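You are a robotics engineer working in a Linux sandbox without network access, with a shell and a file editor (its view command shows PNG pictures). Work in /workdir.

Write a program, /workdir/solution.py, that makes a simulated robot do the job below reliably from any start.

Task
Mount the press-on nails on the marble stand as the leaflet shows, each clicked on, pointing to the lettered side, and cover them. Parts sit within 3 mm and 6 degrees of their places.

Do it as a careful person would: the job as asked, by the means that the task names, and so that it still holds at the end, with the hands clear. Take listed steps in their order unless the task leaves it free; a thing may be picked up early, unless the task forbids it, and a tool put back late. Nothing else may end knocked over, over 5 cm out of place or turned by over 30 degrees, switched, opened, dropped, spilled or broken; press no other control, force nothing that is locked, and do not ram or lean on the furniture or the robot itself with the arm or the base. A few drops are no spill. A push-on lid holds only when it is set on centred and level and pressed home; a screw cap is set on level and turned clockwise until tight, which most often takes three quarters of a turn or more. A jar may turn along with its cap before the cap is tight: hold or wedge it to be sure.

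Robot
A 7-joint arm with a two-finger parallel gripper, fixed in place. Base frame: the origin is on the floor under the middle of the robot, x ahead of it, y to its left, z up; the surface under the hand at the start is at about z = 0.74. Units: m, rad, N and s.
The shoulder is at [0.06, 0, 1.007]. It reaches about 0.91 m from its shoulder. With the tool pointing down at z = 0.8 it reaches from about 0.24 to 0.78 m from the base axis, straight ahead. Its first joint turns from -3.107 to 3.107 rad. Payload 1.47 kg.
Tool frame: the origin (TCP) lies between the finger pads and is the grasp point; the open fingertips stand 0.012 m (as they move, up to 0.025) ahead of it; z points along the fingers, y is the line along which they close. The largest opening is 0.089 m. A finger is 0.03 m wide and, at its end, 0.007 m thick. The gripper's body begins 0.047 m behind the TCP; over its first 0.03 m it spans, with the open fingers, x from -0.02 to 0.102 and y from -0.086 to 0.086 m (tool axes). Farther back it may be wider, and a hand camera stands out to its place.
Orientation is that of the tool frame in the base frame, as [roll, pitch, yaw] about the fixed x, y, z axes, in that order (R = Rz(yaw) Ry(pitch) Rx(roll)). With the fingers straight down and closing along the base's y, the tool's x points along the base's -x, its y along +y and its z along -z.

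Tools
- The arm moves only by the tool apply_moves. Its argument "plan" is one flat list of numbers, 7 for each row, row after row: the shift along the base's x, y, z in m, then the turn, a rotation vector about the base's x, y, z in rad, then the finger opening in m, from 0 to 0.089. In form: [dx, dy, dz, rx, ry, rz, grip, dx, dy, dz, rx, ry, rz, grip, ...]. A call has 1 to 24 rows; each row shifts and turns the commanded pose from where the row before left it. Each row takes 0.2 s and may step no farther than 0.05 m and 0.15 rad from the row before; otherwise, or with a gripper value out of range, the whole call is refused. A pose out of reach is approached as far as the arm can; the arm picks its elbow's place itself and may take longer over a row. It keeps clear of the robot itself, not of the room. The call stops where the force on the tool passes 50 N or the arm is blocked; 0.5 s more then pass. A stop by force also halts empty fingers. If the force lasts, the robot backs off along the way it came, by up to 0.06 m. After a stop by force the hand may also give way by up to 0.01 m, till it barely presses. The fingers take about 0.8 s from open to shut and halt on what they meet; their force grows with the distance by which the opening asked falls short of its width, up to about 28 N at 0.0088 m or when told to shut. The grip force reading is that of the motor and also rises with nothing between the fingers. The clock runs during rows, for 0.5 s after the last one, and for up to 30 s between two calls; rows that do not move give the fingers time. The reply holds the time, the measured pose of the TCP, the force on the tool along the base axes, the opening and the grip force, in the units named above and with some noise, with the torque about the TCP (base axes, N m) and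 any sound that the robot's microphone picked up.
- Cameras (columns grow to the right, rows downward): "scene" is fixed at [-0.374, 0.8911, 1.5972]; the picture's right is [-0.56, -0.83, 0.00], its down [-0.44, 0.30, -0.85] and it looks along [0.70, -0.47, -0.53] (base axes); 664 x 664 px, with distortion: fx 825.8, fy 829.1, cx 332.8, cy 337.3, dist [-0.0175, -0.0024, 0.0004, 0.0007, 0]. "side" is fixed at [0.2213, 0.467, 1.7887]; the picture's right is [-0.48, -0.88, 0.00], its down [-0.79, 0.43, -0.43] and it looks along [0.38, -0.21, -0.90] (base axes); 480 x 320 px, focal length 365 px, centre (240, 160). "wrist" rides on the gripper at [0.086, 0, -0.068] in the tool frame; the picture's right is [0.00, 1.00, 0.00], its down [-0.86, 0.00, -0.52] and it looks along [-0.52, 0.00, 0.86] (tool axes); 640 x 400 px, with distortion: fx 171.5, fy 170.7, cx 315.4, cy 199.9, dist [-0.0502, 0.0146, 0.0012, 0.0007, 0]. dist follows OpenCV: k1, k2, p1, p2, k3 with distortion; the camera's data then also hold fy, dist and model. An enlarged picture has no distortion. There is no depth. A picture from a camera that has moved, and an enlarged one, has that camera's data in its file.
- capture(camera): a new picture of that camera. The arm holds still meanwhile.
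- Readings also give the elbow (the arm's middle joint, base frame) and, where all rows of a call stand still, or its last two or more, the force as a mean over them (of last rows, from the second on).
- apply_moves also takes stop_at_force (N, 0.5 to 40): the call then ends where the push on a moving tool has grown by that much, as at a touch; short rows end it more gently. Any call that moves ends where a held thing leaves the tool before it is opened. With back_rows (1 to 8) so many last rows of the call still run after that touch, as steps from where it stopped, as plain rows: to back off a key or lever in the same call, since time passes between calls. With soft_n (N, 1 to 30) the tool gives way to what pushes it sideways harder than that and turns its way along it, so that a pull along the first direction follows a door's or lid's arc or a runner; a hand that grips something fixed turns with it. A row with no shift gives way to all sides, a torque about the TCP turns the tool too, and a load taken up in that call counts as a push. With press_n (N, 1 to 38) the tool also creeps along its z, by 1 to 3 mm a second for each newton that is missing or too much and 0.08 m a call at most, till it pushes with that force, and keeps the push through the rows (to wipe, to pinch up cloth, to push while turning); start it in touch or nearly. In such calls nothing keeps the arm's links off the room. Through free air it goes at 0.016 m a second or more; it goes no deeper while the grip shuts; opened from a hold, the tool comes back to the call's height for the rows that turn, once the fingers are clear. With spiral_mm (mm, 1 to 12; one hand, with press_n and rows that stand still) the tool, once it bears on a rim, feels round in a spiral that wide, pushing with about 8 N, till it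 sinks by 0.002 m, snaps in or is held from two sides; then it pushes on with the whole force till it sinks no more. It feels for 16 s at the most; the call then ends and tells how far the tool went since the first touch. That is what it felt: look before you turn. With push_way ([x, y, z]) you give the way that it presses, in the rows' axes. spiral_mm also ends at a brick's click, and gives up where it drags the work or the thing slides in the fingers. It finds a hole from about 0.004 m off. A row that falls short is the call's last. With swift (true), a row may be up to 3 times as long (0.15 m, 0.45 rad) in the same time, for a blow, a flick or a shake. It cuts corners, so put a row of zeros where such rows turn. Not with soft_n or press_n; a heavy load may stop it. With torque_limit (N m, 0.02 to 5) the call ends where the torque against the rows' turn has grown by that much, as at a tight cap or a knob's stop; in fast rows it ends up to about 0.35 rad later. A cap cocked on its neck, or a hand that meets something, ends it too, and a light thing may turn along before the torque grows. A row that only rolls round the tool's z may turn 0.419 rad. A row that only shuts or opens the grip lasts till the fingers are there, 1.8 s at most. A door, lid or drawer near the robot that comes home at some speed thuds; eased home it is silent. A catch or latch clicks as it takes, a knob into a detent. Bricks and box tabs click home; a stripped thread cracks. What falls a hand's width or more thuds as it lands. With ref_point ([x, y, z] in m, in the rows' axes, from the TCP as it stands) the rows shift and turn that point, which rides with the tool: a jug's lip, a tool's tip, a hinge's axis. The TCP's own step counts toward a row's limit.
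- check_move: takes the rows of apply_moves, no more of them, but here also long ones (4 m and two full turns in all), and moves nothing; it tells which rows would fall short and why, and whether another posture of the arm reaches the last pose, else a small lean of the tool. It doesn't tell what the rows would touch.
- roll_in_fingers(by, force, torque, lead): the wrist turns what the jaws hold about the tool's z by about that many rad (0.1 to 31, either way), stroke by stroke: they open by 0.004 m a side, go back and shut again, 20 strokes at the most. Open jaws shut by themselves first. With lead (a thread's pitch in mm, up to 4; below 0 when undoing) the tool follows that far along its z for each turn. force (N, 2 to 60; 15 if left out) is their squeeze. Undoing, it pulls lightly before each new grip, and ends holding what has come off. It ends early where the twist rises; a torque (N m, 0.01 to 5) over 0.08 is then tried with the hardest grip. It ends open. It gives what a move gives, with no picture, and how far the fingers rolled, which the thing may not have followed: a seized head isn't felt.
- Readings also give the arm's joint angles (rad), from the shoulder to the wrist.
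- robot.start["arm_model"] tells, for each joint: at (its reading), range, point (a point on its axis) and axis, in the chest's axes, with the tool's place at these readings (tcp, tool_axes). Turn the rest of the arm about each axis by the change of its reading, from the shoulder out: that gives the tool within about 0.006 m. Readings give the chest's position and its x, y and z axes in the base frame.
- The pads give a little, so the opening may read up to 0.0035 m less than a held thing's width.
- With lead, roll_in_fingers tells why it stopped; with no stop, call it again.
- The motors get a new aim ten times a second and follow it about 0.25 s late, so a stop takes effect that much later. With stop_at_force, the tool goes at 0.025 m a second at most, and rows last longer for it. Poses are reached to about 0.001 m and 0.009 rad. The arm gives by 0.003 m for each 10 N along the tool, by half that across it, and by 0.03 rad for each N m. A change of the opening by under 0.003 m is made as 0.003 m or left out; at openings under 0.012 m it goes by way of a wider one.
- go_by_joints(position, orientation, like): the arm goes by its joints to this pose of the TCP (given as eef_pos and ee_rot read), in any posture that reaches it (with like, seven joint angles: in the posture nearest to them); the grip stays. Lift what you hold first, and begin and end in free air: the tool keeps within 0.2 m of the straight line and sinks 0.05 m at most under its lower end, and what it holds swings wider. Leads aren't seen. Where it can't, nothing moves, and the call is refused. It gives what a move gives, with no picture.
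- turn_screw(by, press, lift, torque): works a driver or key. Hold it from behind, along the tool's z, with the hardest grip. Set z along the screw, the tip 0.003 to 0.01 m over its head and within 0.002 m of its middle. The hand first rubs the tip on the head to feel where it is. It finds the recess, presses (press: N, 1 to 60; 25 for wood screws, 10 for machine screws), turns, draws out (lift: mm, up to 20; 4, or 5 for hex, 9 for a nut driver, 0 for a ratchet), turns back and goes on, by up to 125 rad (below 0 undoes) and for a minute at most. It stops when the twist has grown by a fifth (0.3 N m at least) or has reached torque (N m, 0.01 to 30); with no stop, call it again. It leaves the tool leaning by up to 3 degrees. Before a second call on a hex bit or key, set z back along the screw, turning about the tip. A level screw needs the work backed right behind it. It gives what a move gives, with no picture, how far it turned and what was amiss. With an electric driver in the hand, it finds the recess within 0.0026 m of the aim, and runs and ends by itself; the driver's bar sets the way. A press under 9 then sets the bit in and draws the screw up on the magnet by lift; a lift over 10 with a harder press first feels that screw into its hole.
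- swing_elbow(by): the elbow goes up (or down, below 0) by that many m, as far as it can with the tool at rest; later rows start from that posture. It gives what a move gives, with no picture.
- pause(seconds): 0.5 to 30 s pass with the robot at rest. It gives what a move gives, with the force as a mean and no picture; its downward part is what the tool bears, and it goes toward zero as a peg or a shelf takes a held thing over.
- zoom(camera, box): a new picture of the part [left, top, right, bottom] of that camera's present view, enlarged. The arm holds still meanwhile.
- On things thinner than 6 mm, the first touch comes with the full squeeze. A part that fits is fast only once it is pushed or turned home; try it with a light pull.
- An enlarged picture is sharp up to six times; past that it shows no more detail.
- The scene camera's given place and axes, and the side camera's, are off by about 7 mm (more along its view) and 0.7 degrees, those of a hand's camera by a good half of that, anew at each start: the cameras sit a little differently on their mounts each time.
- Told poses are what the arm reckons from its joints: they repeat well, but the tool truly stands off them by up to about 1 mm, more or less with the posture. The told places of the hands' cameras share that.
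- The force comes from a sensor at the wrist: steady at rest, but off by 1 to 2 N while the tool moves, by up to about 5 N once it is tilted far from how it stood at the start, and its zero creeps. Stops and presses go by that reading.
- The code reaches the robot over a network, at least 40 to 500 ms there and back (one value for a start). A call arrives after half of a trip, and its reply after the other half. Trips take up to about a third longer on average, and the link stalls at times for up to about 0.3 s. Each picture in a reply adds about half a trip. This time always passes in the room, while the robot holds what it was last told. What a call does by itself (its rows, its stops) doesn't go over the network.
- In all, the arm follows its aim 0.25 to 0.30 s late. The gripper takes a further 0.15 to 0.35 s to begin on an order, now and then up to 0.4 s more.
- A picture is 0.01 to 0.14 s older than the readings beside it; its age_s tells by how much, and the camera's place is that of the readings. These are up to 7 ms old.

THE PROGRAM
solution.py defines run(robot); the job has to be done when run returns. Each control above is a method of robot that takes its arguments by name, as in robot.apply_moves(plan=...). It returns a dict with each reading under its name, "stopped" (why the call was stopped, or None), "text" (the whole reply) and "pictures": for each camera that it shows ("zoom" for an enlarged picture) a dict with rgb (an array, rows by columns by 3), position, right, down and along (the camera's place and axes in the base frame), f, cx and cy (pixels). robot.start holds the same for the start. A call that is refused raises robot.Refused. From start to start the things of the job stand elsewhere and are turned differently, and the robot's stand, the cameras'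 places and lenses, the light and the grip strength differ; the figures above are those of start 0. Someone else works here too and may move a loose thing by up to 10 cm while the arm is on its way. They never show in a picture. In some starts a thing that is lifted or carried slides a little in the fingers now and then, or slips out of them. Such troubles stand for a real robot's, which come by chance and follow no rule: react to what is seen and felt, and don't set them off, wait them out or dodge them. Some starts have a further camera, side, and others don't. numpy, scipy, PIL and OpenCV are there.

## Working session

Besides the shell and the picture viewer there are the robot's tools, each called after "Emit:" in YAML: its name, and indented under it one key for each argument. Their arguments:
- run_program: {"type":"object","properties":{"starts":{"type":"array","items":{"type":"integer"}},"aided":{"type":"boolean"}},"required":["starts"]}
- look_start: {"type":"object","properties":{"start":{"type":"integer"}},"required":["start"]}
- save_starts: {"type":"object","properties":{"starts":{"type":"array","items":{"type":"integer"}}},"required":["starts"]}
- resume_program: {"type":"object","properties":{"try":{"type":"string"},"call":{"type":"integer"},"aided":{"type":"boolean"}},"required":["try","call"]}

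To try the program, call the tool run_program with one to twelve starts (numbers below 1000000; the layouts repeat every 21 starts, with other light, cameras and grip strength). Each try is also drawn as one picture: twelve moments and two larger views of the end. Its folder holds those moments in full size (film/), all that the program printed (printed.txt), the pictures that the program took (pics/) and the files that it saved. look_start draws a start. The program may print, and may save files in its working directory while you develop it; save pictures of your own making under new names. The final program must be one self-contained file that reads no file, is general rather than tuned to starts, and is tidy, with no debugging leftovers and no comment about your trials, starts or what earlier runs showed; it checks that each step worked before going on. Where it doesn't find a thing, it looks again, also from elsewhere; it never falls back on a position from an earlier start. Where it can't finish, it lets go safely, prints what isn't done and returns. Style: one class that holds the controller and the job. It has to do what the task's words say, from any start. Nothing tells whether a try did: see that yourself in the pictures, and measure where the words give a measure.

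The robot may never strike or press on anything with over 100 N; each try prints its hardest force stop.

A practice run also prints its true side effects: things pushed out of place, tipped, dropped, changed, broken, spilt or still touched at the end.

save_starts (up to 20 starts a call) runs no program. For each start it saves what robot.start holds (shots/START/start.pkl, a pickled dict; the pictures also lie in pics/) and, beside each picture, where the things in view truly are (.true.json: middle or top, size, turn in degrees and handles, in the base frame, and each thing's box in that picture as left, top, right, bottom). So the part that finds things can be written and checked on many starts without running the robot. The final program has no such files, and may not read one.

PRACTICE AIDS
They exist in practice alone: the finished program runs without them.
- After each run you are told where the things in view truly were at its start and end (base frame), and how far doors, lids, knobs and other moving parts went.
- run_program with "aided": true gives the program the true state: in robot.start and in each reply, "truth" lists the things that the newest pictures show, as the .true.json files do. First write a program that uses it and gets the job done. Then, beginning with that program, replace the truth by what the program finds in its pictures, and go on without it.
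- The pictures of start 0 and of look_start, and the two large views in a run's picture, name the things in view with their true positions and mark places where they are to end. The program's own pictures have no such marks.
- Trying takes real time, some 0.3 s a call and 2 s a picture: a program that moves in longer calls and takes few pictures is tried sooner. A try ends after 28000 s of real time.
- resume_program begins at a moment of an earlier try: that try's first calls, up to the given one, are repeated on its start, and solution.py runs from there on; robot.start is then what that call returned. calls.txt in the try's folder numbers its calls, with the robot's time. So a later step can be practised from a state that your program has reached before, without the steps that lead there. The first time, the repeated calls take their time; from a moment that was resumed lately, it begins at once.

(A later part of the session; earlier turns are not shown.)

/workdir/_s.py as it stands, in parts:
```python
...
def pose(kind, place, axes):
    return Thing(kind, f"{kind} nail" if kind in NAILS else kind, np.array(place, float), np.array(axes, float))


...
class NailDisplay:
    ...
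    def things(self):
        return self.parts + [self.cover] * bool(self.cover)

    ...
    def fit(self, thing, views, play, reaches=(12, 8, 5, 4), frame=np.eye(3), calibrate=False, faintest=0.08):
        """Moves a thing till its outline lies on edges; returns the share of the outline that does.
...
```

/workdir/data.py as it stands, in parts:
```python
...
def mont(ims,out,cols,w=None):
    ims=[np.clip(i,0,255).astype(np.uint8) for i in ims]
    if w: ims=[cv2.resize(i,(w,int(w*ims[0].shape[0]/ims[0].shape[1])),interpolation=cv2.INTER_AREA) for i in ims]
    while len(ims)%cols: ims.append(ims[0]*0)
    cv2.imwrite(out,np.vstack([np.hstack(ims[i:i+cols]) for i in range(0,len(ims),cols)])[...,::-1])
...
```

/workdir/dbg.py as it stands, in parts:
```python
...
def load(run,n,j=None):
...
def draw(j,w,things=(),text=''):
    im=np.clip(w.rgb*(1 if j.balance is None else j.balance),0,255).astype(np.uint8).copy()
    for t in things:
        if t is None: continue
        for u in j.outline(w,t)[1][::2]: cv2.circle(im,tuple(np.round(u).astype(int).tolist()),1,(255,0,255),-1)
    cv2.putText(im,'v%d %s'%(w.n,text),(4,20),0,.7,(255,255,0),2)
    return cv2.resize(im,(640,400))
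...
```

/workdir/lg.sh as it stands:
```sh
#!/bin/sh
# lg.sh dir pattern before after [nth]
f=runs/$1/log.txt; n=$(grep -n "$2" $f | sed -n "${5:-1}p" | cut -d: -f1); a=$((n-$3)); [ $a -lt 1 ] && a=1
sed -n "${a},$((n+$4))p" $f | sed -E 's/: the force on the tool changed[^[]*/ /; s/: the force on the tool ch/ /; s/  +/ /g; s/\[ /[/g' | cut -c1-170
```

```bash
cd /workdir && for f in runs/02[34]*/log.txt; do echo -n "${f:5:11} "; grep "mount \[" $f | tail -1 | sed -E 's/.*(s0\.[0-9]+).*mount/\1/' | tr '\n' ' '; grep "refit.*fingertips" $f | tail -1 | sed -E 's/.*(s0\.[0-9]+)> d (\[[^]]*\]).*/\1 \2/' | tr '\n' ' '; grep -o "fit stand \[v[0-9]*\] s[0-9.]* d \[[^]]*\]" $f | python3 -c "
import sys,re,numpy as np
a=np.array([[float(x) for x in re.findall(r'-?\d+\.\d*',l)] for l in sys.stdin]); print('z %.1f sd %.1f'%(a[:,3].mean(),a[:,3].std()) if len(a) else '')"; done; ./lg.sh 024_start36 "calibrate" 3 20 | cut -c1-150
```

```text
023_start21 s0.97 [-6.37 -0.42 -7.96 -0.62  0.44  0.45] s0.70 [ 1.52  0.74 -0.  ] z -0.1 sd 0.4
023_start22 s0.99 [ 2.44  0.91 -8.19  0.03  0.21 -0.2 ] s0.75 [ 0.83 -0.52  0.  ] z -0.2 sd 0.1
023_start23 s0.92 [-0.93 -1.58 14.81  0.01  0.14 -0.03] s0.59 [ 0.88  0.87 -0.  ] z 0.3 sd 0.2
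023_start24 s0.98 [-0.1   0.32 -4.59  0.34  0.13  0.13] s0.55 [0.63 0.73 0.  ] z 0.6 sd 1.2
023_start25 s0.98 [-0.71 -5.58 -9.47 -0.36 -0.5   0.17] s0.82 [ 1.15 -0.75 -0.  ] z -0.2 sd 0.1
023_start26 s0.96 [-5.88  1.72  1.41  0.06 -0.04 -0.36] s0.70 [ 0.96  1.62 -0.  ] z -0.4 sd 0.3
023_start27 s0.96 [0.62 1.88 4.52 0.11 0.37 0.35] s0.54 [ 0.29 -0.21  0.  ] z -0.1 sd 0.3
023_start28 s0.97 [ 2.02  1.79  3.1  -0.61  0.19 -0.33] s0.56 [-0.03 -1.5   0.01] z 0.1 sd 1.0
023_start29 s0.92 [ 1.34  1.06 -0.13 -0.54 -0.36 -0.32] s0.50 [ 1.45 -0.54  0.  ] z 0.2 sd 0.5
023_start30 s0.95 [-4.71  4.06  2.1  -0.76  0.47 -0.21] s0.65 [ 1.13  1.44 -0.  ] z -0.0 sd 0.3
023_start31 s0.98 [ 0.79 -3.09  2.05  0.08 -0.16  0.01] s0.57 [ 1.6  -0.28 -0.  ] z 0.1 sd 0.1
023_start32 s0.99 [ 3.02  1.01 -7.28  0.36 -0.17  0.36] s0.66 [-0.3  -0.11  0.  ] z -0.1 sd 0.1
024_start33 s0.97 [ 1.49 -3.65 -0.7  -0.32 -0.13 -0.04] s0.60 [ 0.7  -1.02  0.  ] z -0.0 sd 0.1
024_start34 s0.97 [ -0.53  -3.06 -10.26  -0.26   0.37  -0.16] s0.79 [ 1.85  0.84 -0.  ] z 0.0 sd 0.5
024_start35 s0.96 [ 0.22  2.02  6.82 -0.35 -0.15  0.38] s0.57 [ 1.11 -0.09 -0.  ] z -0.3 sd 0.4
024_start36 s0.98 [-0.42 -3.84 -2.74 -0.06 -0.    0.53] s0.58 [ 1.48  0.12 -0.  ] z 1.2 sd 1.4
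024_start37 s0.83 [-9.12 18.86 13.48 -0.45 -0.34  1.26] s0.00 [0. 0. 0.] 
024_start38 s0.98 [ -1.14  -0.15 -10.27  -0.62   0.09  -0.26] s0.61 [ 0.16  0.93 -0.  ] z 0.4 sd 0.3
024_start39 s0.98 [-4.29 -5.8   7.11 -0.01  0.27 -0.01] s0.58 [1.54 0.38 0.  ] z -0.2 sd 0.2
024_start40 s0.96 [ 0.23 -4.49  0.97 -0.67 -0.09  0.44] s0.72 [ 1.88 -0.84  0.  ] z -0.2 sd 0.2
024_start42 s0.97 [ 2.29 -0.31 -2.41 -0.23  0.08 -0.26] s0.49 [ 0.74  0.71 -0.  ] z -0.1 sd 0.3
024_start43 s0.98 [-4.31 -1.16  3.49 -0.22 -0.08 -0.06] s0.69 [ 0.36 -0.12 -0.  ] z -0.1 sd 0.2
024_start44 s0.98 [-1.1  -1.49  1.2  -0.34  0.17  0.1 ] s0.68 [0.6  0.59 0.  ] z -0.1 sd 0.2
024_start45 s0.98 [ 1.32 -0.56 -0.76 -0.27  0.28 -0.27] s0.55 [ 1.85  0.3  -0.  ] z -0.1 sd 0.9
 28.3 #31 fit leaflet [v1 v2 v3 ..] s0.56 d [-1.78 -2.61 0. ] [0. 0. 0.21]
 28.3 #31 fit marble [v1 v2 v3 ..] s0.59 d [2.49 -1.08 0. ] [0. 0. 1.29]
 28.3 #31 fit stand [v1 v2 v3 ..] s0.99 d [-2.04 0.62 0. ] [0. 0. 0.04] mount [-0.14 -1.24 -2.35 0.04 0.02 0.54]
 28.3 #31 calibrate
 42.8 #40 reach 5s [540.2 -2.5 804.6] err [-0.2 0. 0.6] 
 46.8 #41 ! None row 17: F changed by as much as was as [540.5 -2.4 791.7] [0. -0.5 0.2] w0.0
 49.1 #43 ! None row 3: F changed by as much as was ask [540.3 -2.6 791.7] [-0.2 -0.6 0.8] w0.0
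 50.1 #44 feel_down 26.0 True [0.5 0.1 -13.5] [0.3 -0.3 -0.1]
 89.3 #79 refit v9 <stand [539.9 19.7 740.9] rpy[0. 0. -90.7] s1.00> d [-0.54 0.2 0.59] [0. 0. -0.]
 89.3 #79 refit v10 <stand [539.1 18.8 741.4] rpy[0. 0. -90.7] s1.00> d [-1.33 -0.7 1.14] [0. 0. 0.]
 89.3 #79 refit v11 <stand [539.6 19.4 741.3] rpy[0. 0. -90.6] s1.00> d [-0.88 -0.18 1.08] [0. 0. 0.]
 89.3 #79 refit v12 <stand [539.7 19.8 740.2] rpy[0. 0. -90.7] s1.00> d [-0.7 0.3 -0.04] [0. 0. -0.1]
 89.3 #79 refit v13 <stand [539.3 20.2 740.6] rpy[0. 0. -90.7] s1.00> d [-1.14 0.65 0.34] [0. 0. -0.1]
 89.3 #79 refit v14 <stand [539.7 19.7 740.8] rpy[0. 0. -90.8] s1.00> d [-0.75 0.12 0.53] [0. 0. -0.1]
 89.3 #79 refit v15 <stand [539.8 19.5 740.4] rpy[0. 0. -90.8] s1.00> d [-0.65 0. 0.1 ] [0. 0. -0.1]
 89.3 #79 refit v16 <stand [539.6 19.5 740.6] rpy[0. 0. -90.8] s1.00> d [-0.81 -0.04 0.34] [0. 0. -0.1]
 89.3 #79 fit stand [v9 v10 v11 ..] s1.00 d [-1.76 -0.46 0. ] [0. 0. -0.05] mount [-0.25 -2.22 -2.49 0.15 -0.02 0.55]
 89.3 #79 refit v8 <fingertips [541.7 -2.4 876.6] rpy[179.9 -0.2 179.5] s0.58> d [1.48 0.12 -0. ] [0. 0. 0.]
 89.3 #79 fit stand [v9 v10 v11 ..] s0.98 d [-0.64 -0.09 0. ] [0. 0. 0.03] mount [-0.42 -3.84 -2.74 -0.06 -0. 0.53]
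 89.3 #79 fit board [v1 v2 v3 ..] s0.71 d [0.61 1.46 0. ] [0. 0. -0.86]
 89.3 #79 fit board [v1 v2 v3 ..] s0.80 d [0.88 -1.06 0. ] [0. 0. -1.88]
 89.3 #79 fit leaflet [v1 v2 v3 ..] s0.85 d [-0.1 -0.67 0. ] [0. 0. 0.47]
 89.3 #79 inspect [cover] [640.3 11.8 815.3]
 99.7 #86 recognise [v17 v18] <cover [636.7 10.6 739.8] rpy[0.1 2.9 -7.9] s0.89> d [-0.17 -0.03 -0.62] 
```

```bash
cd /workdir && grep "fit stand \[v[0-9]*\]" runs/024_start36/log.txt | cut -c1-100 | head -14; python3 - <<'E'
from dbg import *
ims=[]
for n in (95,100,103):
    j,v=load('024_start36',n)
    s=pose('stand',j.stand.place,j.stand.axes); print(s.place*1e3); sh=j.fit(s,[v],(3,3,3,0,0,2),(14,10,7,5,4)); print(sh,s.place*1e3)
    ims.append(draw(j,v,[s]))
j,v=load('024_start36',101); ims.append(draw(j,v,j.things()))
mont(ims,'m.png',2,640)
E
```

```text
 229.8 #193    fit stand [v41] s1.00 d [-0.49  0.32 -0.06] [ 0.    0.   -0.05]
 291.7 #247    fit stand [v47] s0.98 d [ 0.05  0.02 -0.29] [0. 0. 0.]
 354.6 #299    fit stand [v53] s0.92 d [ 0.31 -0.11 -0.44] [0.   0.   0.01]
 417.8 #354    fit stand [v59] s0.92 d [ 0.12 -0.05 -0.19] [ 0.    0.   -0.01]
 528.8 #439    fit stand [v68] s0.90 d [ 0.32  0.14 -0.56] [0.   0.   0.01]
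 600.8 #498    fit stand [v74] s0.87 d [ 0.04 -0.18 -0.22] [ 0.    0.   -0.01]
 721.0 #607    fit stand [v83] s0.83 d [-0.22  0.18 -0.38] [0.   0.   0.05]
 856.3 #720    fit stand [v92] s0.84 d [-0.26 -0.37 -0.5 ] [ 0.    0.   -0.05]
 954.1 #815   fit stand [v100] s0.73 d [-3.33 -0.88  2.36] [0.   0.   0.09]
 964.0 #826   fit stand [v103] s0.71 d [-1.38  1.34  2.48] [ 0.    0.   -0.03]
 973.9 #837   fit stand [v106] s0.68 d [-1.2   1.36  2.71] [0.   0.   0.01]
 983.7 #848   fit stand [v109] s0.74 d [-1.5   1.58  2.26] [ 0.    0.   -0.01]
 993.4 #859   fit stand [v112] s0.69 d [-1.33  1.5   2.69] [0. 0. 0.]
1003.1 #870   fit stand [v115] s0.70 d [-1.59  1.3   2.5 ] [ 0.    0.   -0.01]
[537.32  19.48 740.26]
0.6 [537.41  19.47 740.33]
[539.65  19.6  740.26]
0.7281795511221946 [536.32  18.72 742.62]
[537.62  17.37 740.26]
0.7103274559193955 [536.24  18.72 742.74]
```

View /workdir/m.png

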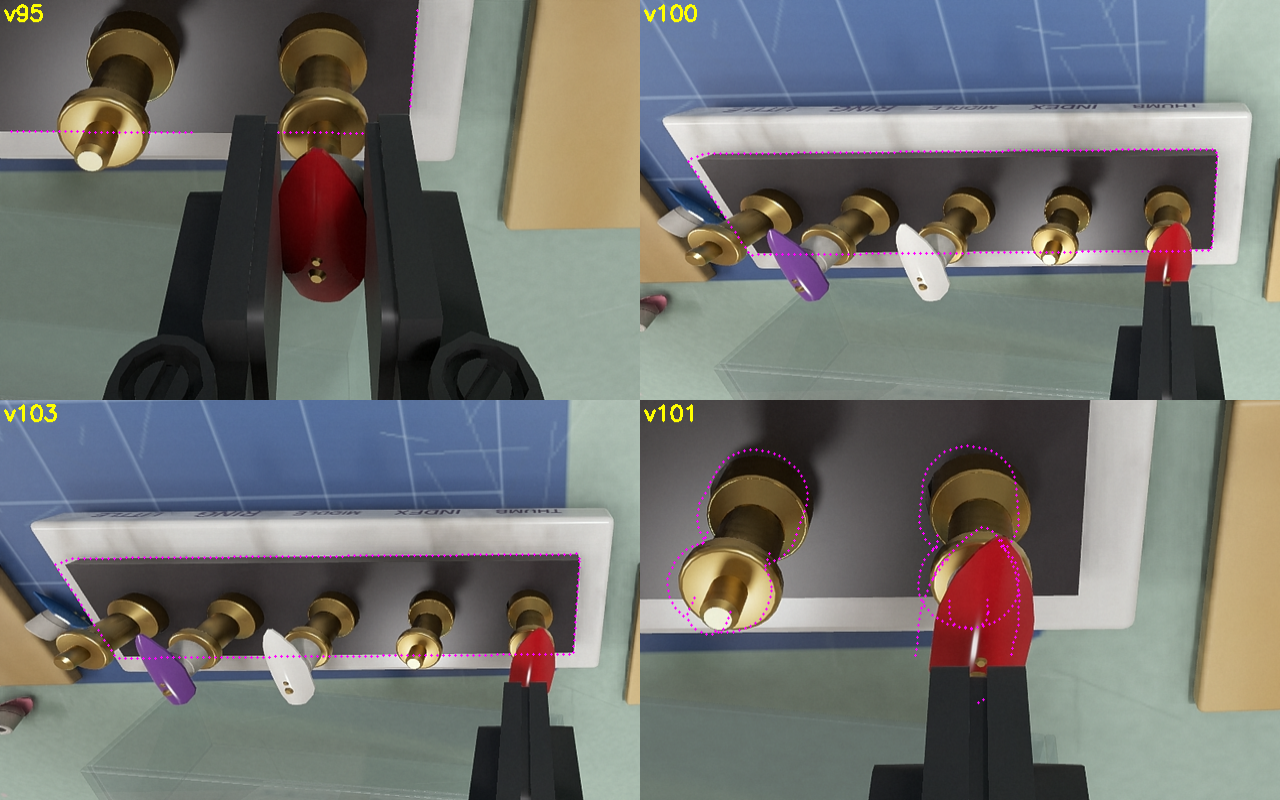

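```bash
cd /workdir && grep -n " mount <\| pick <\|SETBACK\|nudge\|shift\|make_room\|thud\|note <\|push_home\|straighten" runs/024_start40/log.txt | awk -F: '$1>330' | sed -E 's/  +/ /g; s/\[ /[/g' | uniq -f2 | cut -c1-175 | head -90
```

```text
335: 611.1 #492 mount <white [684.5 -292.7 740.4] rpy[0. 0. 88.2] s0.79>
338: 611.1 #492 pick <white [684.5 -292.7 740.4] rpy[0. 0. 88.2] s0.79> grasp(w14.0 o26.0 tcp[684.5 -292.7 768.4] lean-0 putNone c0.0)
388: 700.1 #565 mount <red [768.8 -328.5 740.4] rpy[0. 0. 13.7] s0.83>
391: 700.1 #565 shift <red [768.8 -328.5 740.4] rpy[0. 0. 13.7] s0.83> grasp(w15.8 o27.8 tcp[761.6 -330.3 769.5] lean18 put18 c0.7)
392: 700.1 #565 pick <red [768.8 -328.5 740.4] rpy[0. 0. 13.7] s0.83> grasp(w15.8 o27.8 tcp[761.6 -330.3 769.5] lean18 put18 c0.7)
408: 754.9 #607 note <red [390.3 -220.3 741. ] rpy[0.5 0.4 119.7] s0.83> [v83 v84]
411: 754.9 #607 mount <red [390.3 -220.2 740.4] rpy[0. 0. 119.8] s0.83>
414: 754.9 #607 pick <red [390.3 -220.2 740.4] rpy[0. 0. 119.8] s0.83> grasp(w15.8 o27.8 tcp[390.3 -220.2 768.5] lean-0 putNone c0.1)
463: 831.4 #669 push_home <red [525.1 39.2 798.4] rpy[0.5 0.7 -178. ] s0.83 seat-2>
488: 858.4 #695 mount <blue [433. -88.1 747.6] rpy[-94.2 -0. 158.6] s0.73>
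491: 858.4 #695 shift <blue [433. -88.1 747.6] rpy[-94.2 -0. 158.6] s0.73> grasp(w26.0 o38.0 tcp[420.6 -114.1 766.4] lean-62 put26 c2.2)
492: 858.4 #695 pick <blue [433. -88.1 747.6] rpy[-94.2 -0. 158.6] s0.73> grasp(w26.0 o38.0 tcp[420.6 -114.1 766.4] lean-62 put26 c2.2)
510: 909.5 #735 note <blue [394.8 -18.9 740.1] rpy[1. 0.5 149.7] s0.75> [v95 v96]
513: 909.5 #735 mount <blue [394.8 -18.7 740.4] rpy[0. 0. 148.9] s0.75>
516: 909.5 #735 pick <blue [394.8 -18.7 740.4] rpy[0. 0. 148.9] s0.75> grasp(w12.5 o24.5 tcp[394.8 -18.7 768.4] lean-0 putNone c0.1)
578:1003.9 #814 SETBACK the blue nail does not sit at its place
586:1020.5 #831 note <blue [530.6 -118.8 780.6] rpy[135.7 -1.6 175.3] s0.78> [v106 v107]
589:1020.5 #831 mount <blue [530.6 -118.8 781.3] rpy[135.7 -1.6 175.2] s0.78>
592:1020.5 #831 shift <blue [530.6 -118.8 781.3] rpy[135.7 -1.6 175.2] s0.78> grasp(w26.2 o38.2 tcp[529.2 -102.3 796. ] lean-14 put-58 c10.2)
593:1020.5 #831 pick <blue [530.6 -118.8 781.3] rpy[135.7 -1.6 175.2] s0.78> grasp(w26.2 o38.2 tcp[529.2 -102.3 796. ] lean-14 put-58 c10.2)
612:1096.4 #882 note <blue [372.9 -88.5 753.4] rpy[-137.2 -1.6 22.5] s0.87> [v109 v110]
615:1096.4 #882 mount <pink [596.1 -321.3 754.4] rpy[87.5 -1. -41.2] s0.87>
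618:1096.4 #882 shift <pink [596.1 -321.3 754.4] rpy[87.5 -1. -41.2] s0.87> grasp(w30.0 o42.0 tcp[580.2 -343.2 774.1] lean-62 put22 c1.7)
619:1096.4 #882 pick <pink [596.1 -321.3 754.4] rpy[87.5 -1. -41.2] s0.87> grasp(w30.0 o42.0 tcp[580.2 -343.2 774.1] lean-62 put22 c1.7)
631:1126.4 #902 SETBACK the pink nail slipped out of the fingers
638:1138.3 #914 note <pink [494.1 -372.7 740.5] rpy[1.2 1.1 95.3] s0.79> [v113 v114]
641:1138.3 #914 mount <blue [372.9 -88.5 754.4] rpy[-137.2 -1.6 22.4] s0.87>
644:1138.3 #914 shift <blue [372.9 -88.5 754.4] rpy[-137.2 -1.6 22.4] s0.87> grasp(w12.5 o24.5 tcp[373.9 -90.7 773.5] lean-34 put-62 c8.0)
645:1138.3 #914 pick <blue [372.9 -88.5 754.4] rpy[-137.2 -1.6 22.4] s0.87> grasp(w12.5 o24.5 tcp[373.9 -90.7 773.5] lean-34 put-62 c8.0)
650:1155.5 #926 SETBACK the blue nail was in the way of the fingers
657:1171.0 #939 note <blue [377.3 -89.7 753.2] rpy[-137.5 1.1 27.9] s0.65> [v117 v118]
660:1171.0 #939 mount <pink [494.3 -372.5 740.4] rpy[0. 0. 94.1] s0.79>
663:1171.0 #939 shift <pink [494.3 -372.5 740.4] rpy[0. 0. 94.1] s0.79> grasp(w30.0 o42.0 tcp[494.8 -370.1 774.8] lean2 put2 c0.8)
664:1171.0 #939 pick <pink [494.3 -372.5 740.4] rpy[0. 0. 94.1] s0.79> grasp(w30.0 o42.0 tcp[494.8 -370.1 774.8] lean2 put2 c0.8)
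667:1181.4 #945 SETBACK the pink nail is no longer where it was
674:1193.2 #956 note <pink [468.9 -314.8 741.2] rpy[1. -0.3 93.8] s0.86> [v121 v122]
677:1193.2 #956 mount <pink [469. -314.8 740.4] rpy[0. 0. 93.7] s0.86>
680:1193.2 #956 pick <pink [469. -314.8 740.4] rpy[0. 0. 93.7] s0.86> grasp(w13.0 o25.0 tcp[469. -314.8 768.4] lean-0 putNone c1.0)
730:1261.7 #1013 mount <blue [377.3 -89.7 754.5] rpy[-137.5 1.1 27.9] s0.65>
733:1261.7 #1013 shift <blue [377.3 -89.7 754.5] rpy[-137.5 1.1 27.9] s0.65> grasp(w12.5 o24.5 tcp[378.4 -91.8 773.5] lean-34 put-62 c8.1)
734:1261.7 #1013 pick <blue [377.3 -89.7 754.5] rpy[-137.5 1.1 27.9] s0.65> grasp(w12.5 o24.5 tcp[378.4 -91.8 773.5] lean-34 put-62 c8.1)
739:1274.3 #1023 SETBACK the blue nail was in the way of the fingers
746:1290.4 #1036 note <blue [377.4 -89.8 753.3] rpy[-136.9 0.4 25.8] s0.71> [v131 v132]
749:1290.4 #1036 mount <blue [377.4 -89.8 754.4] rpy[-136.9 0.4 25.7] s0.71>
752:1290.4 #1036 shift <blue [377.4 -89.8 754.4] rpy[-136.9 0.4 25.7] s0.71> grasp(w26.0 o38.0 tcp[370.4 -70.7 766.5] lean-2 put-50 c7.3)
753:1290.4 #1036 pick <blue [377.4 -89.8 754.4] rpy[-136.9 0.4 25.7] s0.71> grasp(w26.0 o38.0 tcp[370.4 -70.7 766.5] lean-2 put-50 c7.3)
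758:1304.0 #1045 SETBACK the blue nail was in the way of the fingers
766:1317.5 #1057 note <blue [377. -88.9 753. ] rpy[-138.1 2.4 25.7] s0.65> [v135 v136]
769:1317.5 #1057 mount <blue [377. -89. 754.5] rpy[-138.1 2.4 25.8] s0.65>
772:1317.5 #1057 shift <blue [377. -89. 754.5] rpy[-138.1 2.4 25.8] s0.65> grasp(w12.5 o24.5 tcp[377.3 -89.8 773.8] lean-30 put-62 c8.2)
773:1317.5 #1057 pick <blue [377. -89. 754.5] rpy[-138.1 2.4 25.8] s0.65> grasp(w12.5 o24.5 tcp[377.3 -89.8 773.8] lean-30 put-62 c8.2)
789:1376.3 #1099 note <blue [361.9 -70.9 747.3] rpy[-94.9 -1.7 -0.4] s0.82> [v138 v139]
792:1376.3 #1099 mount <blue [361.9 -70.8 747.7] rpy[-94.9 -1.7 -0.4] s0.82>
795:1376.3 #1099 shift <blue [361.9 -70.8 747.7] rpy[-94.9 -1.7 -0.4] s0.82> grasp(w26.0 o38.0 tcp[364.2 -44.3 766.9] lean-58 put26 c3.1)
796:1376.3 #1099 pick <blue [361.9 -70.8 747.7] rpy[-94.9 -1.7 -0.4] s0.82> grasp(w26.0 o38.0 tcp[364.2 -44.3 766.9] lean-58 put26 c3.1)
827:1511.5 #1206 SETBACK not found: blue
858:1690.7 #1346 SETBACK no clear view was found
859:1692.9 #1348 SETBACK not found: blue
892:1844.3 #1473 SETBACK no clear view was found
893:1846.5 #1475 SETBACK not found: blue
```

```bash
cd /workdir && grep -n " pick <\|SETBACK\|nudge\|make_room\|thud\|note <" runs/024_start44/log.txt | sed -E 's/  +/ /g; s/\[ /[/g' | uniq -f2 | cut -c1-175 | tail -62
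```

```text
82: 257.2 #165 note <blue [535.3 -219.3 755. ] rpy[93.4 -1. -34.3] s0.78> [v38 v39]
88: 257.2 #165 pick <holder [518.4 282.9 747.8] rpy[0. 0. 1.8] s0.81> grasp(w19.7 o31.7 tcp[518.4 282.9 782.3] lean-0 putNone c0.0)
127: 344.9 #223 pick <holder [543. 239.8 747.8] rpy[0. 0. -1.5] s0.84> grasp(w19.7 o31.7 tcp[543. 239.8 782.3] lean-0 putNone c0.0)
166: 428.0 #279 pick <holder [652.8 208.2 739.8] rpy[0. 0. 7.2] s0.77> grasp(w19.7 o31.7 tcp[652.8 208.2 774.3] lean-0 putNone c0.0)
205: 506.2 #331 pick <holder [619.9 434.7 739.8] rpy[0. 0. -11.2] s0.85> grasp(w19.7 o31.7 tcp[619.9 434.7 774.3] lean-0 putNone c0.0)
223: 549.6 #359 SETBACK the holder slipped out of the fingers
232: 573.9 #380 note <holder [520.7 32. 769.9] rpy[80.7 -0.6 98. ] s0.69> [v65 v66]
238: 573.9 #380 pick <holder [520.7 32. 769.9] rpy[80.7 -0.6 98. ] s0.69> grasp(w17.7 o29.7 tcp[560. 37.5 792.3] lean14 put-62 c1.5)
256: 641.8 #421 note <holder [390.4 -17.2 739.5] rpy[-0. 0.3 -5.3] s0.76> [v68 v69]
262: 641.8 #421 pick <holder [390.5 -17.2 739.8] rpy[0. 0. -5.2] s0.76> grasp(w19.7 o31.7 tcp[390.5 -17.2 774.3] lean-0 putNone c0.0)
271: 670.9 #438 SETBACK the holder slipped out of the fingers
279: 695.4 #460 note <holder [616.1 126.8 750.2] rpy[92.1 14.3 -97.9] s0.75> [v74 v75]
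286: 695.4 #460 pick <holder [745.1 258.6 739.8] rpy[0. 0. 19.8] s0.78> grasp(w17.7 o29.7 tcp[737.7 262.9 790.6] lean30 put30 c1.0)
301: 761.5 #500 note <holder [389. 60.7 739.8] rpy[-0.2 0.3 7.9] s0.78> [v77 v78]
308: 761.5 #500 pick <holder [616.1 126.8 750.1] rpy[92.1 14.3 -97.9] s0.75> grasp(w17.7 o21.7 tcp[576.9 132.7 771.4] lean38 put-54 c4.2)
316: 796.3 #524 SETBACK the holder was in the way of the fingers
323: 815.3 #538 note <holder [615.2 122.8 749.7] rpy[91.2 21.5 -104. ] s0.85> [v81 v82]
329: 815.3 #538 pick <holder [389.1 60.8 739.8] rpy[0. 0. 7.7] s0.78> grasp(w19.7 o31.7 tcp[389.1 60.8 774.3] lean-0 putNone c0.0)
370: 887.9 #585 pick <holder [615.2 122.8 749.9] rpy[91.2 21.5 -104.1] s0.85> grasp(w17.7 o21.7 tcp[576.8 132.8 771.8] lean38 put-54 c3.3)
378: 913.7 #603 SETBACK the holder was in the way of the fingers
385: 931.4 #616 note <holder [616. 121.9 749.7] rpy[91.2 0.1 -103.7] s0.67> [v91 v92]
392: 931.4 #616 pick <holder [616. 121.9 749.9] rpy[91.2 0.1 -103.7] s0.67> grasp(w17.7 o21.7 tcp[577.4 131.4 771.7] lean38 put-54 c5.2)
400: 956.1 #632 SETBACK the holder was in the way of the fingers
407: 975.9 #647 note <holder [616.3 121.9 749.2] rpy[92.4 -7.2 -104.4] s0.66> [v95 v96]
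414: 975.9 #647 pick <holder [616.3 121.9 750.2] rpy[92.4 -7.2 -104.4] s0.66> grasp(w19.7 o31.7 tcp[594.8 127.3 768.4] lean-2 put2 c6.1)
430:1037.3 #687 note <holder [418.3 139.1 750.9] rpy[92.9 -20.4 -90.3] s0.79> [v98 v99]
437:1037.3 #687 pick <holder [418.3 139.1 750.4] rpy[92.9 -20.4 -90.3] s0.79> grasp(w19.7 o31.7 tcp[408.4 139. 768.9] lean2 put6 c5.8)
452:1090.6 #724 note <holder [415.6 102.7 750. ] rpy[92.1 3.5 -89.5] s0.76> [v101 v102]
459:1090.6 #724 pick <holder [415.5 102.7 750.1] rpy[92.1 3.5 -89.4] s0.76> grasp(w19.7 o31.7 tcp[407.1 102.7 769.1] lean18 put18 c5.9)
477:1149.3 #765 note <holder [416.9 96.1 750.3] rpy[92.2 -0.2 -90.4] s0.81> [v104 v105]
484:1149.3 #765 pick <holder [416.9 96.1 750.1] rpy[92.2 -0.2 -90.5] s0.81> grasp(w19.7 o31.7 tcp[408.5 96.1 769.1] lean18 put18 c6.0)
502:1200.8 #800 note <holder [416.9 99.6 750. ] rpy[93.5 -53.1 -93.4] s0.74> [v107 v108]
509:1200.8 #800 pick <holder [416.9 99.6 750.1] rpy[93.5 -53.1 -93.4] s0.74> grasp(w19.7 o31.7 tcp[408.5 99.7 769.1] lean18 put18 c5.9)
527:1254.5 #837 note <holder [417.7 101.8 751. ] rpy[92.9 -31.5 -91.2] s0.77> [v110 v111]
534:1254.5 #837 pick <holder [417.7 101.8 750.2] rpy[92.9 -31.5 -91.2] s0.77> grasp(w19.7 o31.7 tcp[407.9 101.7 769.2] lean14 put18 c5.9)
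552:1309.9 #874 note <holder [415.4 109.5 749.9] rpy[92.1 -1.9 -88.5] s0.82> [v113 v114]
559:1309.9 #874 pick <holder [415.4 109.5 750.1] rpy[92.1 -1.9 -88.5] s0.82> grasp(w19.7 o31.7 tcp[406.9 109.3 768.7] lean-6 put-6 c5.8)
576:1380.4 #919 note <holder [418.4 58.7 749.5] rpy[91.9 -2.1 -90.9] s0.70> [v118 v119]
583:1380.4 #919 pick <holder [418.4 58.7 750. ] rpy[91.9 -2.1 -90.9] s0.70> grasp(w19.7 o31.7 tcp[411.2 58.8 768.5] lean10 put10 c6.0)
601:1439.2 #960 note <holder [418.9 61.9 749.9] rpy[92. -3.3 -89.4] s0.72> [v121 v122]
608:1439.2 #960 pick <holder [418.9 61.9 750.1] rpy[92. -3.3 -89.4] s0.72> grasp(w19.7 o31.7 tcp[410.4 61.8 768.7] lean6 put6 c5.9)
623:1490.4 #995 note <holder [418.2 61.1 750.1] rpy[92.1 -19.9 -90.7] s0.69> [v124 v125]
630:1490.4 #995 pick <holder [418.2 61.1 750.1] rpy[92.1 -19.9 -90.8] s0.69> grasp(w19.7 o31.7 tcp[408.3 61.1 768.8] lean2 put2 c5.8)
646:1542.1 #1030 note <holder [417.2 101.5 750.9] rpy[92.3 3.5 -89.3] s0.63> [v127 v128]
653:1542.1 #1030 pick <holder [417.2 101.5 750.1] rpy[92.3 3.5 -89.2] s0.63> grasp(w19.7 o31.7 tcp[410. 101.5 768.5] lean10 put10 c5.8)
671:1598.3 #1067 note <holder [416.8 101.1 750.9] rpy[92.2 -6.6 -90.1] s0.76> [v130 v131]
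678:1598.3 #1067 pick <holder [416.8 101.1 750.1] rpy[92.2 -6.6 -90.1] s0.76> grasp(w19.7 o31.7 tcp[407. 101. 768.8] lean2 put2 c5.8)
693:1644.0 #1098 note <holder [415.8 99. 750.8] rpy[92.4 9.7 -89.2] s0.69> [v133 v134]
700:1644.0 #1098 pick <holder [415.8 99. 750.2] rpy[92.4 9.7 -89.2] s0.69> grasp(w19.7 o31.7 tcp[404.6 98.9 768.8] lean2 put-2 c5.6)
715:1701.5 #1135 note <holder [411.3 118.7 750.5] rpy[91.6 -15.1 -59.5] s0.73> [v136 v137]
722:1701.5 #1135 pick <holder [411.3 118.7 750. ] rpy[91.6 -15.1 -59.4] s0.73> grasp(w19.7 o31.7 tcp[404. 114.4 768.7] lean-6 put-6 c5.7)
737:1756.6 #1173 note <holder [412.3 116.2 750.3] rpy[92.2 0.4 -58.7] s0.76> [v139 v140]
744:1756.6 #1173 pick <holder [412.3 116.2 750.1] rpy[92.2 0.4 -58.7] s0.76> grasp(w19.7 o31.7 tcp[406.1 112.5 768.5] lean10 put10 c5.7)
763:1825.8 #1220 note <holder [413.3 111.9 750. ] rpy[92.4 -14.5 -60.2] s0.60> [v142 v143]
770:1825.8 #1220 pick <holder [413.3 111.9 750.1] rpy[92.4 -14.5 -60.2] s0.60> grasp(w19.7 o31.7 tcp[404.9 106.9 769.2] lean14 put18 c5.9)
788:1887.2 #1261 note <holder [408.7 83.1 750.3] rpy[92.4 -30.5 -59.5] s0.76> [v145 v146]
795:1887.2 #1261 pick <holder [408.7 83.1 750.1] rpy[92.4 -30.5 -59.5] s0.76> grasp(w19.7 o31.7 tcp[401.5 78.6 768.7] lean6 put6 c5.8)
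810:1944.2 #1300 note <holder [412.7 115.2 750.5] rpy[92. -2. -59.4] s0.74> [v148 v149]
817:1944.2 #1300 pick <holder [412.7 115.2 750.1] rpy[92. -2. -59.3] s0.74> grasp(w19.7 o31.7 tcp[404.3 110.2 768.8] lean-2 put-2 c5.6)
832:1996.4 #1333 note <holder [413.7 114.2 749.9] rpy[91.9 -19.1 -61.3] s0.74> [v151 v152]
839:1996.4 #1333 pick <holder [413.7 114.2 750. ] rpy[91.9 -19.1 -61.2] s0.74> grasp(w19.7 o31.7 tcp[406.3 110. 768.7] lean-6 put-6 c5.7)
854:2045.2 #1365 note <holder [414.1 112.9 749.9] rpy[92. 24.3 -59.3] s0.70> [v154 v155]
```

```bash
cd /workdir && sed -n '516,612p;796,826p' runs/024_start40/log.txt | grep -v "reach\|line_up\|cpu" | sed -E 's/  +/ /g; s/\[ /[/g; s/F changed by[^[]*/F /' | cut -c1-150
```

```text
 909.5 #735 pick <blue [394.8 -18.7 740.4] rpy[0. 0. 148.9] s0.75> grasp(w12.5 o24.5 tcp[394.8 -18.7 768.4] lean-0 putNone c0.1)
 919.0 #741 recognise [v97] <blue [391.1 -18.7 740.1] rpy[0. 0. 148.5] s0.70> d [-3.74 -0.01 0. ] dyaw -0.4
 919.0 #741 refit v97 <blue [391.1 -18.7 740.1] rpy[0. 0. 148.5] s0.69> d [-3.74 -0.01 0. ] [0. 0. -0.4]
 930.6 #751 feel_down 4.9 False [0.2 0.1 -4.2] [1.1 -0.4 -0.1]
 932.1 #752 hold [-0.22 -0.13 28.78] w12.4 <blue [391.5 -18. 740.1] rpy[0. 0. 148.5] s0.75>
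 933.4 #753 insert 2
 942.3 #758 fit stand [v98] s0.80 d [0.56 -0.29 -0.39] [0. 0. -0.02]
 942.3 #759 refit v99 <blue [532.9 -136.5 835.2] rpy[0.2 -0.1 -177. ] s0.62> d [-0.35 -0.4 -0. ] [-0. 0.4 0.1]
 942.3 #759 hold [0.15 -0.51 28.78] w12.4 <blue [532.9 -136.5 835.2] rpy[0.2 -0.1 -177. ] s0.75>
 947.3 #764 refit v100 <blue [533.1 -136.6 813. ] rpy[0.2 -0.3 -176.2] s0.54> d [-0.2 -0.59 -0. ] [-0. 0.2 1.4]
 947.3 #764 hold [0.38 -1.09 28.78] w12.4 <blue [533.1 -136.6 813. ] rpy[0.2 -0.3 -176.2] s0.75>
 947.3 #764 refit v100 <holder [533.3 -135.8 760.4] rpy[0. 0. -87.5] s0.72> d [0.28 0.26 0. ] [0. 0. 0.]
 952.0 #767 ! None row 9: F [534.2 -139.6 836.5] [1.1 -0.4 0.2] w12.4
 954.5 #769 ! None row 4: F [533.6 -139.2 836.5] [1. -0.9 0.2] w12.4
 955.6 #770 feel_down 20.0 True [0. 0. -5.2] [1.1 -0.7 -0.1]
 955.6 #770 hold [0.41 -1.1 30.13] w12.4 <blue [533.8 -140.1 806.4] rpy[-0.2 0.5 -177.4] s0.75>
 958.4 #774 refit v101 <blue [533.5 -141.3 811.5] rpy[0. -0.3 -175.9] s0.56> d [0.77 -5.03 -0.02] [-0. 0. 1.5]
 958.4 #774 hold [-0.28 -6.14 30.13] w12.4 <blue [533.5 -141.3 811.5] rpy[0. -0.3 -175.9] s0.75>
 958.4 #774 refit v101 <holder [533. -135.4 760.4] rpy[0. 0. -87.5] s0.69> d [-0.29 0.35 0. ] [0. 0. 0.]
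 965.0 #779 ! None row 8: F [533.5 -129.5 836.6] [1. -0.5 0. ] w12.4
 967.8 #781 ! None row 6: F [533.3 -130. 836.8] [0.7 -0.6 0.5] w12.4
 968.9 #782 feel_down 20.0 True [0. 0. -1.8] [0.7 -0.9 0.1]
 968.9 #782 hold [-0.27 -6.14 30.5 ] w12.4 <blue [533.3 -135.5 806.4] rpy[-0.1 0.4 -177.6] s0.75>
 971.8 #786 refit v102 <blue [534.3 -141.5 810.8] rpy[0. -0.4 -177. ] s0.60> d [1.49 -5.78 -0.02] [0. 0.1 0.2]
 971.8 #786 hold [-1.79 -11.91 30.5 ] w12.4 <blue [534.3 -141.5 810.8] rpy[0. -0.4 -177. ] s0.75>
 971.8 #786 refit v102 <holder [533.4 -135.5 760.4] rpy[0. 0. -87.5] s0.74> d [0.36 -0.1 0. ] [0. 0. 0.]
 981.5 #793 ! None row 14: F [532.2 -123.9 831.1] [0.6 -0.5 0.6] w12.4
 984.4 #795 ! None row 6: F [532.3 -123.3 831.5] [1. -0.5 -0.1] w12.4
 985.5 #796 feel_down 20.0 True [0.6 0.6 -8.2] [0.9 -0.5 -0.2]
 985.5 #796 press
 987.7 #798 bear [-1.4 -0.5 -0.6] [0.9 -0.9 3.8 0.06 0.17 0.01]
 988.8 #799 bear [-0.7 -0.5 -0.6] [-0.6 -1.2 8.2 0.01 0.15 0.01]
 989.8 #800 bear [-0.1 -0.9 -0.6] [-1.5 0.1 12.1 0.03 0.16 -0.03]
 990.9 #801 bear [-1.2 -0.5 -0.7] [-0.5 -0.9 13.4 -0.05 0.16 0.04]
 992.0 #802 bear [-0.8 -0.6 -0.7] [-2.4 -1.8 19.2 -0.16 0.14 0.03]
 993.1 #803 bear [-1.3 -0.5 -0.8] [-1.8 0.7 22.4 -0.12 0.1 0. ]
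 994.1 #804 bear [-1.1 -0.5 -0.8] [-2.1 -0.7 26. -0.19 0.1 0.05]
 995.2 #805 bear [-1.2 -0.2 -0.9] [-2.4 -0.9 29.5 -0.21 0.12 0. ]
 996.3 #806 bear [-1.1 -0.6 -0.8] [-2.3 0.5 32. -0.2 0.14 0.03]
 997.3 #807 bear [-1.2 -0.4 -0.8] [-1.6 -2.3 23.5 -0.21 0.12 0.04]
 998.4 #808 bear [-0.5 -0.6 -0.8] [-1.2 0. 13.8 -0.02 0.12 0. ]
 999.4 #809 bear [-0.8 -0.1 -0.6] [0.2 -1.5 4.4 0.06 0.1 0.01]
1000.5 #810 bear [0.3 -0.2 -0.5] [0.5 -0.6 1. 0.07 0.11 -0.01]
1000.5 #810 release 0.004
1003.9 #813 confirm <blue [535. -135.5 800.7] rpy[0.5 0.4 -177.3] s0.75 seat2>
1003.9 #814 recognise [v103] <blue [518.9 -148.2 798.4] rpy[0.5 0.4 -173.2] s0.31> d [-14.43 -12.74 0. ] dyaw 4.1
1003.9 #814 refit v103 <blue [529.8 -135.6 798.4] rpy[0.5 0.4 -172.1] s0.31> d [-3.59 -0.08 0. ] [0. -0. 5.2]
1003.9 #814 SETBACK the blue nail does not sit at its place
1003.9 #814 SETBACK the blue nail does not sit at its place
1003.9 #814 let_go
1003.9 #814 search
1003.9 #814 check_seats
1009.0 #819 seats best 0.3333333333333333
1013.7 #824 inspect [blue] [526.5 -102.1 752.4]
1020.5 #831 recognise [v106 v107] <blue [530.6 -118.8 780.6] rpy[135.7 -1.6 175.3] s0.78> d [8.24 -4.01 5.78] 
1020.5 #831 note <blue [530.6 -118.8 780.6] rpy[135.7 -1.6 175.3] s0.78> [v106 v107]
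1020.5 #831 fit blue [v106 v107] s0.78 d [-0.01 -0.01 0. ] [-0. -0. -0.09]
1020.5 #831 mount <blue [530.6 -118.8 781.3] rpy[135.7 -1.6 175.2] s0.78>
1020.5 #831 plan <blue [530.6 -118.8 781.3] rpy[135.7 -1.6 175.2] s0.78>
1020.5 #831 shift <blue [530.6 -118.8 781.3] rpy[135.7 -1.6 175.2] s0.78> grasp(w26.2 o38.2 tcp[529.2 -102.3 796. ] lean-14 put-58 c10.2)
1020.5 #831 pick <blue [530.6 -118.8 781.3] rpy[135.7 -1.6 175.2] s0.78> grasp(w26.2 o38.2 tcp[529.2 -102.3 796. ] lean-14 put-58 c10.2)
1045.6 #840 recognise [v108] <blue [533.5 -106. 780.6] rpy[135.7 -1.6 177.9] s0.32> d [2.63 12.8 -0. ] dyaw 2.6
1045.6 #840 refit v108 <blue [531.8 -116.1 780.6] rpy[135.7 -1.6 174.3] s0.45> d [1.27 2.73 0. ] [0. 0. -1.]
1053.1 #845 ! None row 9: F [531. -100.6 794.2] [0.6 -0.8 0.5] w38.0
1055.5 #847 ! None row 3: F [531.5 -100.3 794.2] [0.5 -0.5 0.1] w38.0
1056.6 #848 feel_down 9.6 True [0. -0.5 -6. ] [0.8 -0.9 -0.2]
1060.2 #851 hold [-19.79 1.44 9.6 ] w26.0 <blue [531.9 -116.1 781.2] rpy[135.7 -1.6 174.3] s0.78>
1061.4 #852 set_aside -1.012
1076.8 #864 ! None row 11: F [388.2 -66.8 770. ] [0.5 -2.7 0.5] w26.0
1079.0 #866 ! None row 2: F [388.2 -66.8 770. ] [0.4 -2.9 0.7] w26.0
1080.1 #867 feel_down 25.0 True [-0.6 0.3 -9.2] [0.2 -2.8 0.5]
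1080.1 #867 release 0.01
1086.9 #872 inspect [blue] [390.1 -59.2 747.8]
1096.4 #882 recognise [v109 v110] <blue [372.9 -88.5 753.4] rpy[-137.2 -1.6 22.5] s0.87> d [1.55 -3.14 2.44] 
1096.4 #882 note <blue [372.9 -88.5 753.4] rpy[-137.2 -1.6 22.5] s0.87> [v109 v110]
1376.3 #1099 pick <blue [361.9 -70.8 747.7] rpy[-94.9 -1.7 -0.4] s0.82> grasp(w26.0 o38.0 tcp[364.2 -44.3 766.9] lean-58 put26 c3.1)
1388.1 #1105 recognise [v140] <blue [359.4 -71.2 747.3] rpy[-94.9 -1.7 0.3] s0.56> d [-2.66 -0.34 -0. ] dyaw 0.7
1388.1 #1105 refit v140 <blue [359.4 -71.2 747.3] rpy[-94.9 -1.7 0.4] s0.61> d [-2.52 -0.35 0. ] [0. 0. 0.8]
1395.0 #1110 ! None row 8: F [361.5 -44.9 765.8] [1. -1. 1.2] w38.4
1397.3 #1112 ! None row 2: F [361.6 -44.9 765.8] [1. -1.1 1.2] w38.4
1398.4 #1113 feel_down 8.7 True [0.5 0. -5.4] [1.3 -1.3 1.1]
1403.8 #1118 hold [-2.76 1.91 32.98] w26.0 <blue [359.6 -71.2 747.7] rpy[-94.9 -1.7 0.4] s0.82>
1405.0 #1119 set_aside 0.4538
1410.8 #1123 ! None row 1: F [392.5 -118.3 781.9] [1.1 -1.6 1. ] w26.0
1417.5 #1129 ! None row 5: F [391.2 -118.3 777.7] [1. -1.4 0.7] w26.0
1419.9 #1131 ! None row 3: F [391.1 -118.7 777.1] [0.9 -1.8 0.9] w26.0
1422.3 #1133 ! None row 3: F [390.8 -119. 776.3] [1. -1.7 0.9] w26.0
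1424.5 #1135 ! None row 3: F [391.2 -118.5 776. ] [1.1 -2. 0.9] w26.0
1425.7 #1136 feel_down 25.0 True [-0.3 -0.6 -3.9] [0.9 -1.7 0.8]
1425.7 #1136 release 0.01
1432.2 #1141 inspect [blue] [389.3 -99.8 757.4]
1434.5 #1144 search
1440.2 #1150 search
1440.2 #1150 survey
1475.6 #1176 REFUSED go_by_joints it found no way there; nothing [-0.95 -0.65 1.3 1.87 0.69 1.39 2.45] [-0.76 -0.73 1.11 2.04 0.61 1.54 2.43] [0.43 0.
1486.8 #1187 fit board [v143 v144 v145 ..] s0.72 d [1.52 -0.65 0. ] [0. 0. 1.86]
1486.8 #1187 fit board [v143 v144 v145 ..] s0.58 d [1.28 -0.89 0. ] [0. 0. -1.89]
1486.8 #1187 fit leaflet [v143 v144 v145 ..] s0.86 d [-2.12 3.9 0. ] [0. 0. 0.07]
1486.8 #1187 inspect [blue] [397. -103.8 752.4]
1493.4 #1191 inspect [blue] [548.8 -76.8 750.4]
1501.3 #1196 inspect [blue] [542.7 48.6 750.4]
1505.0 #1200 inspect [blue] [557.7 -124.4 750.4]
```

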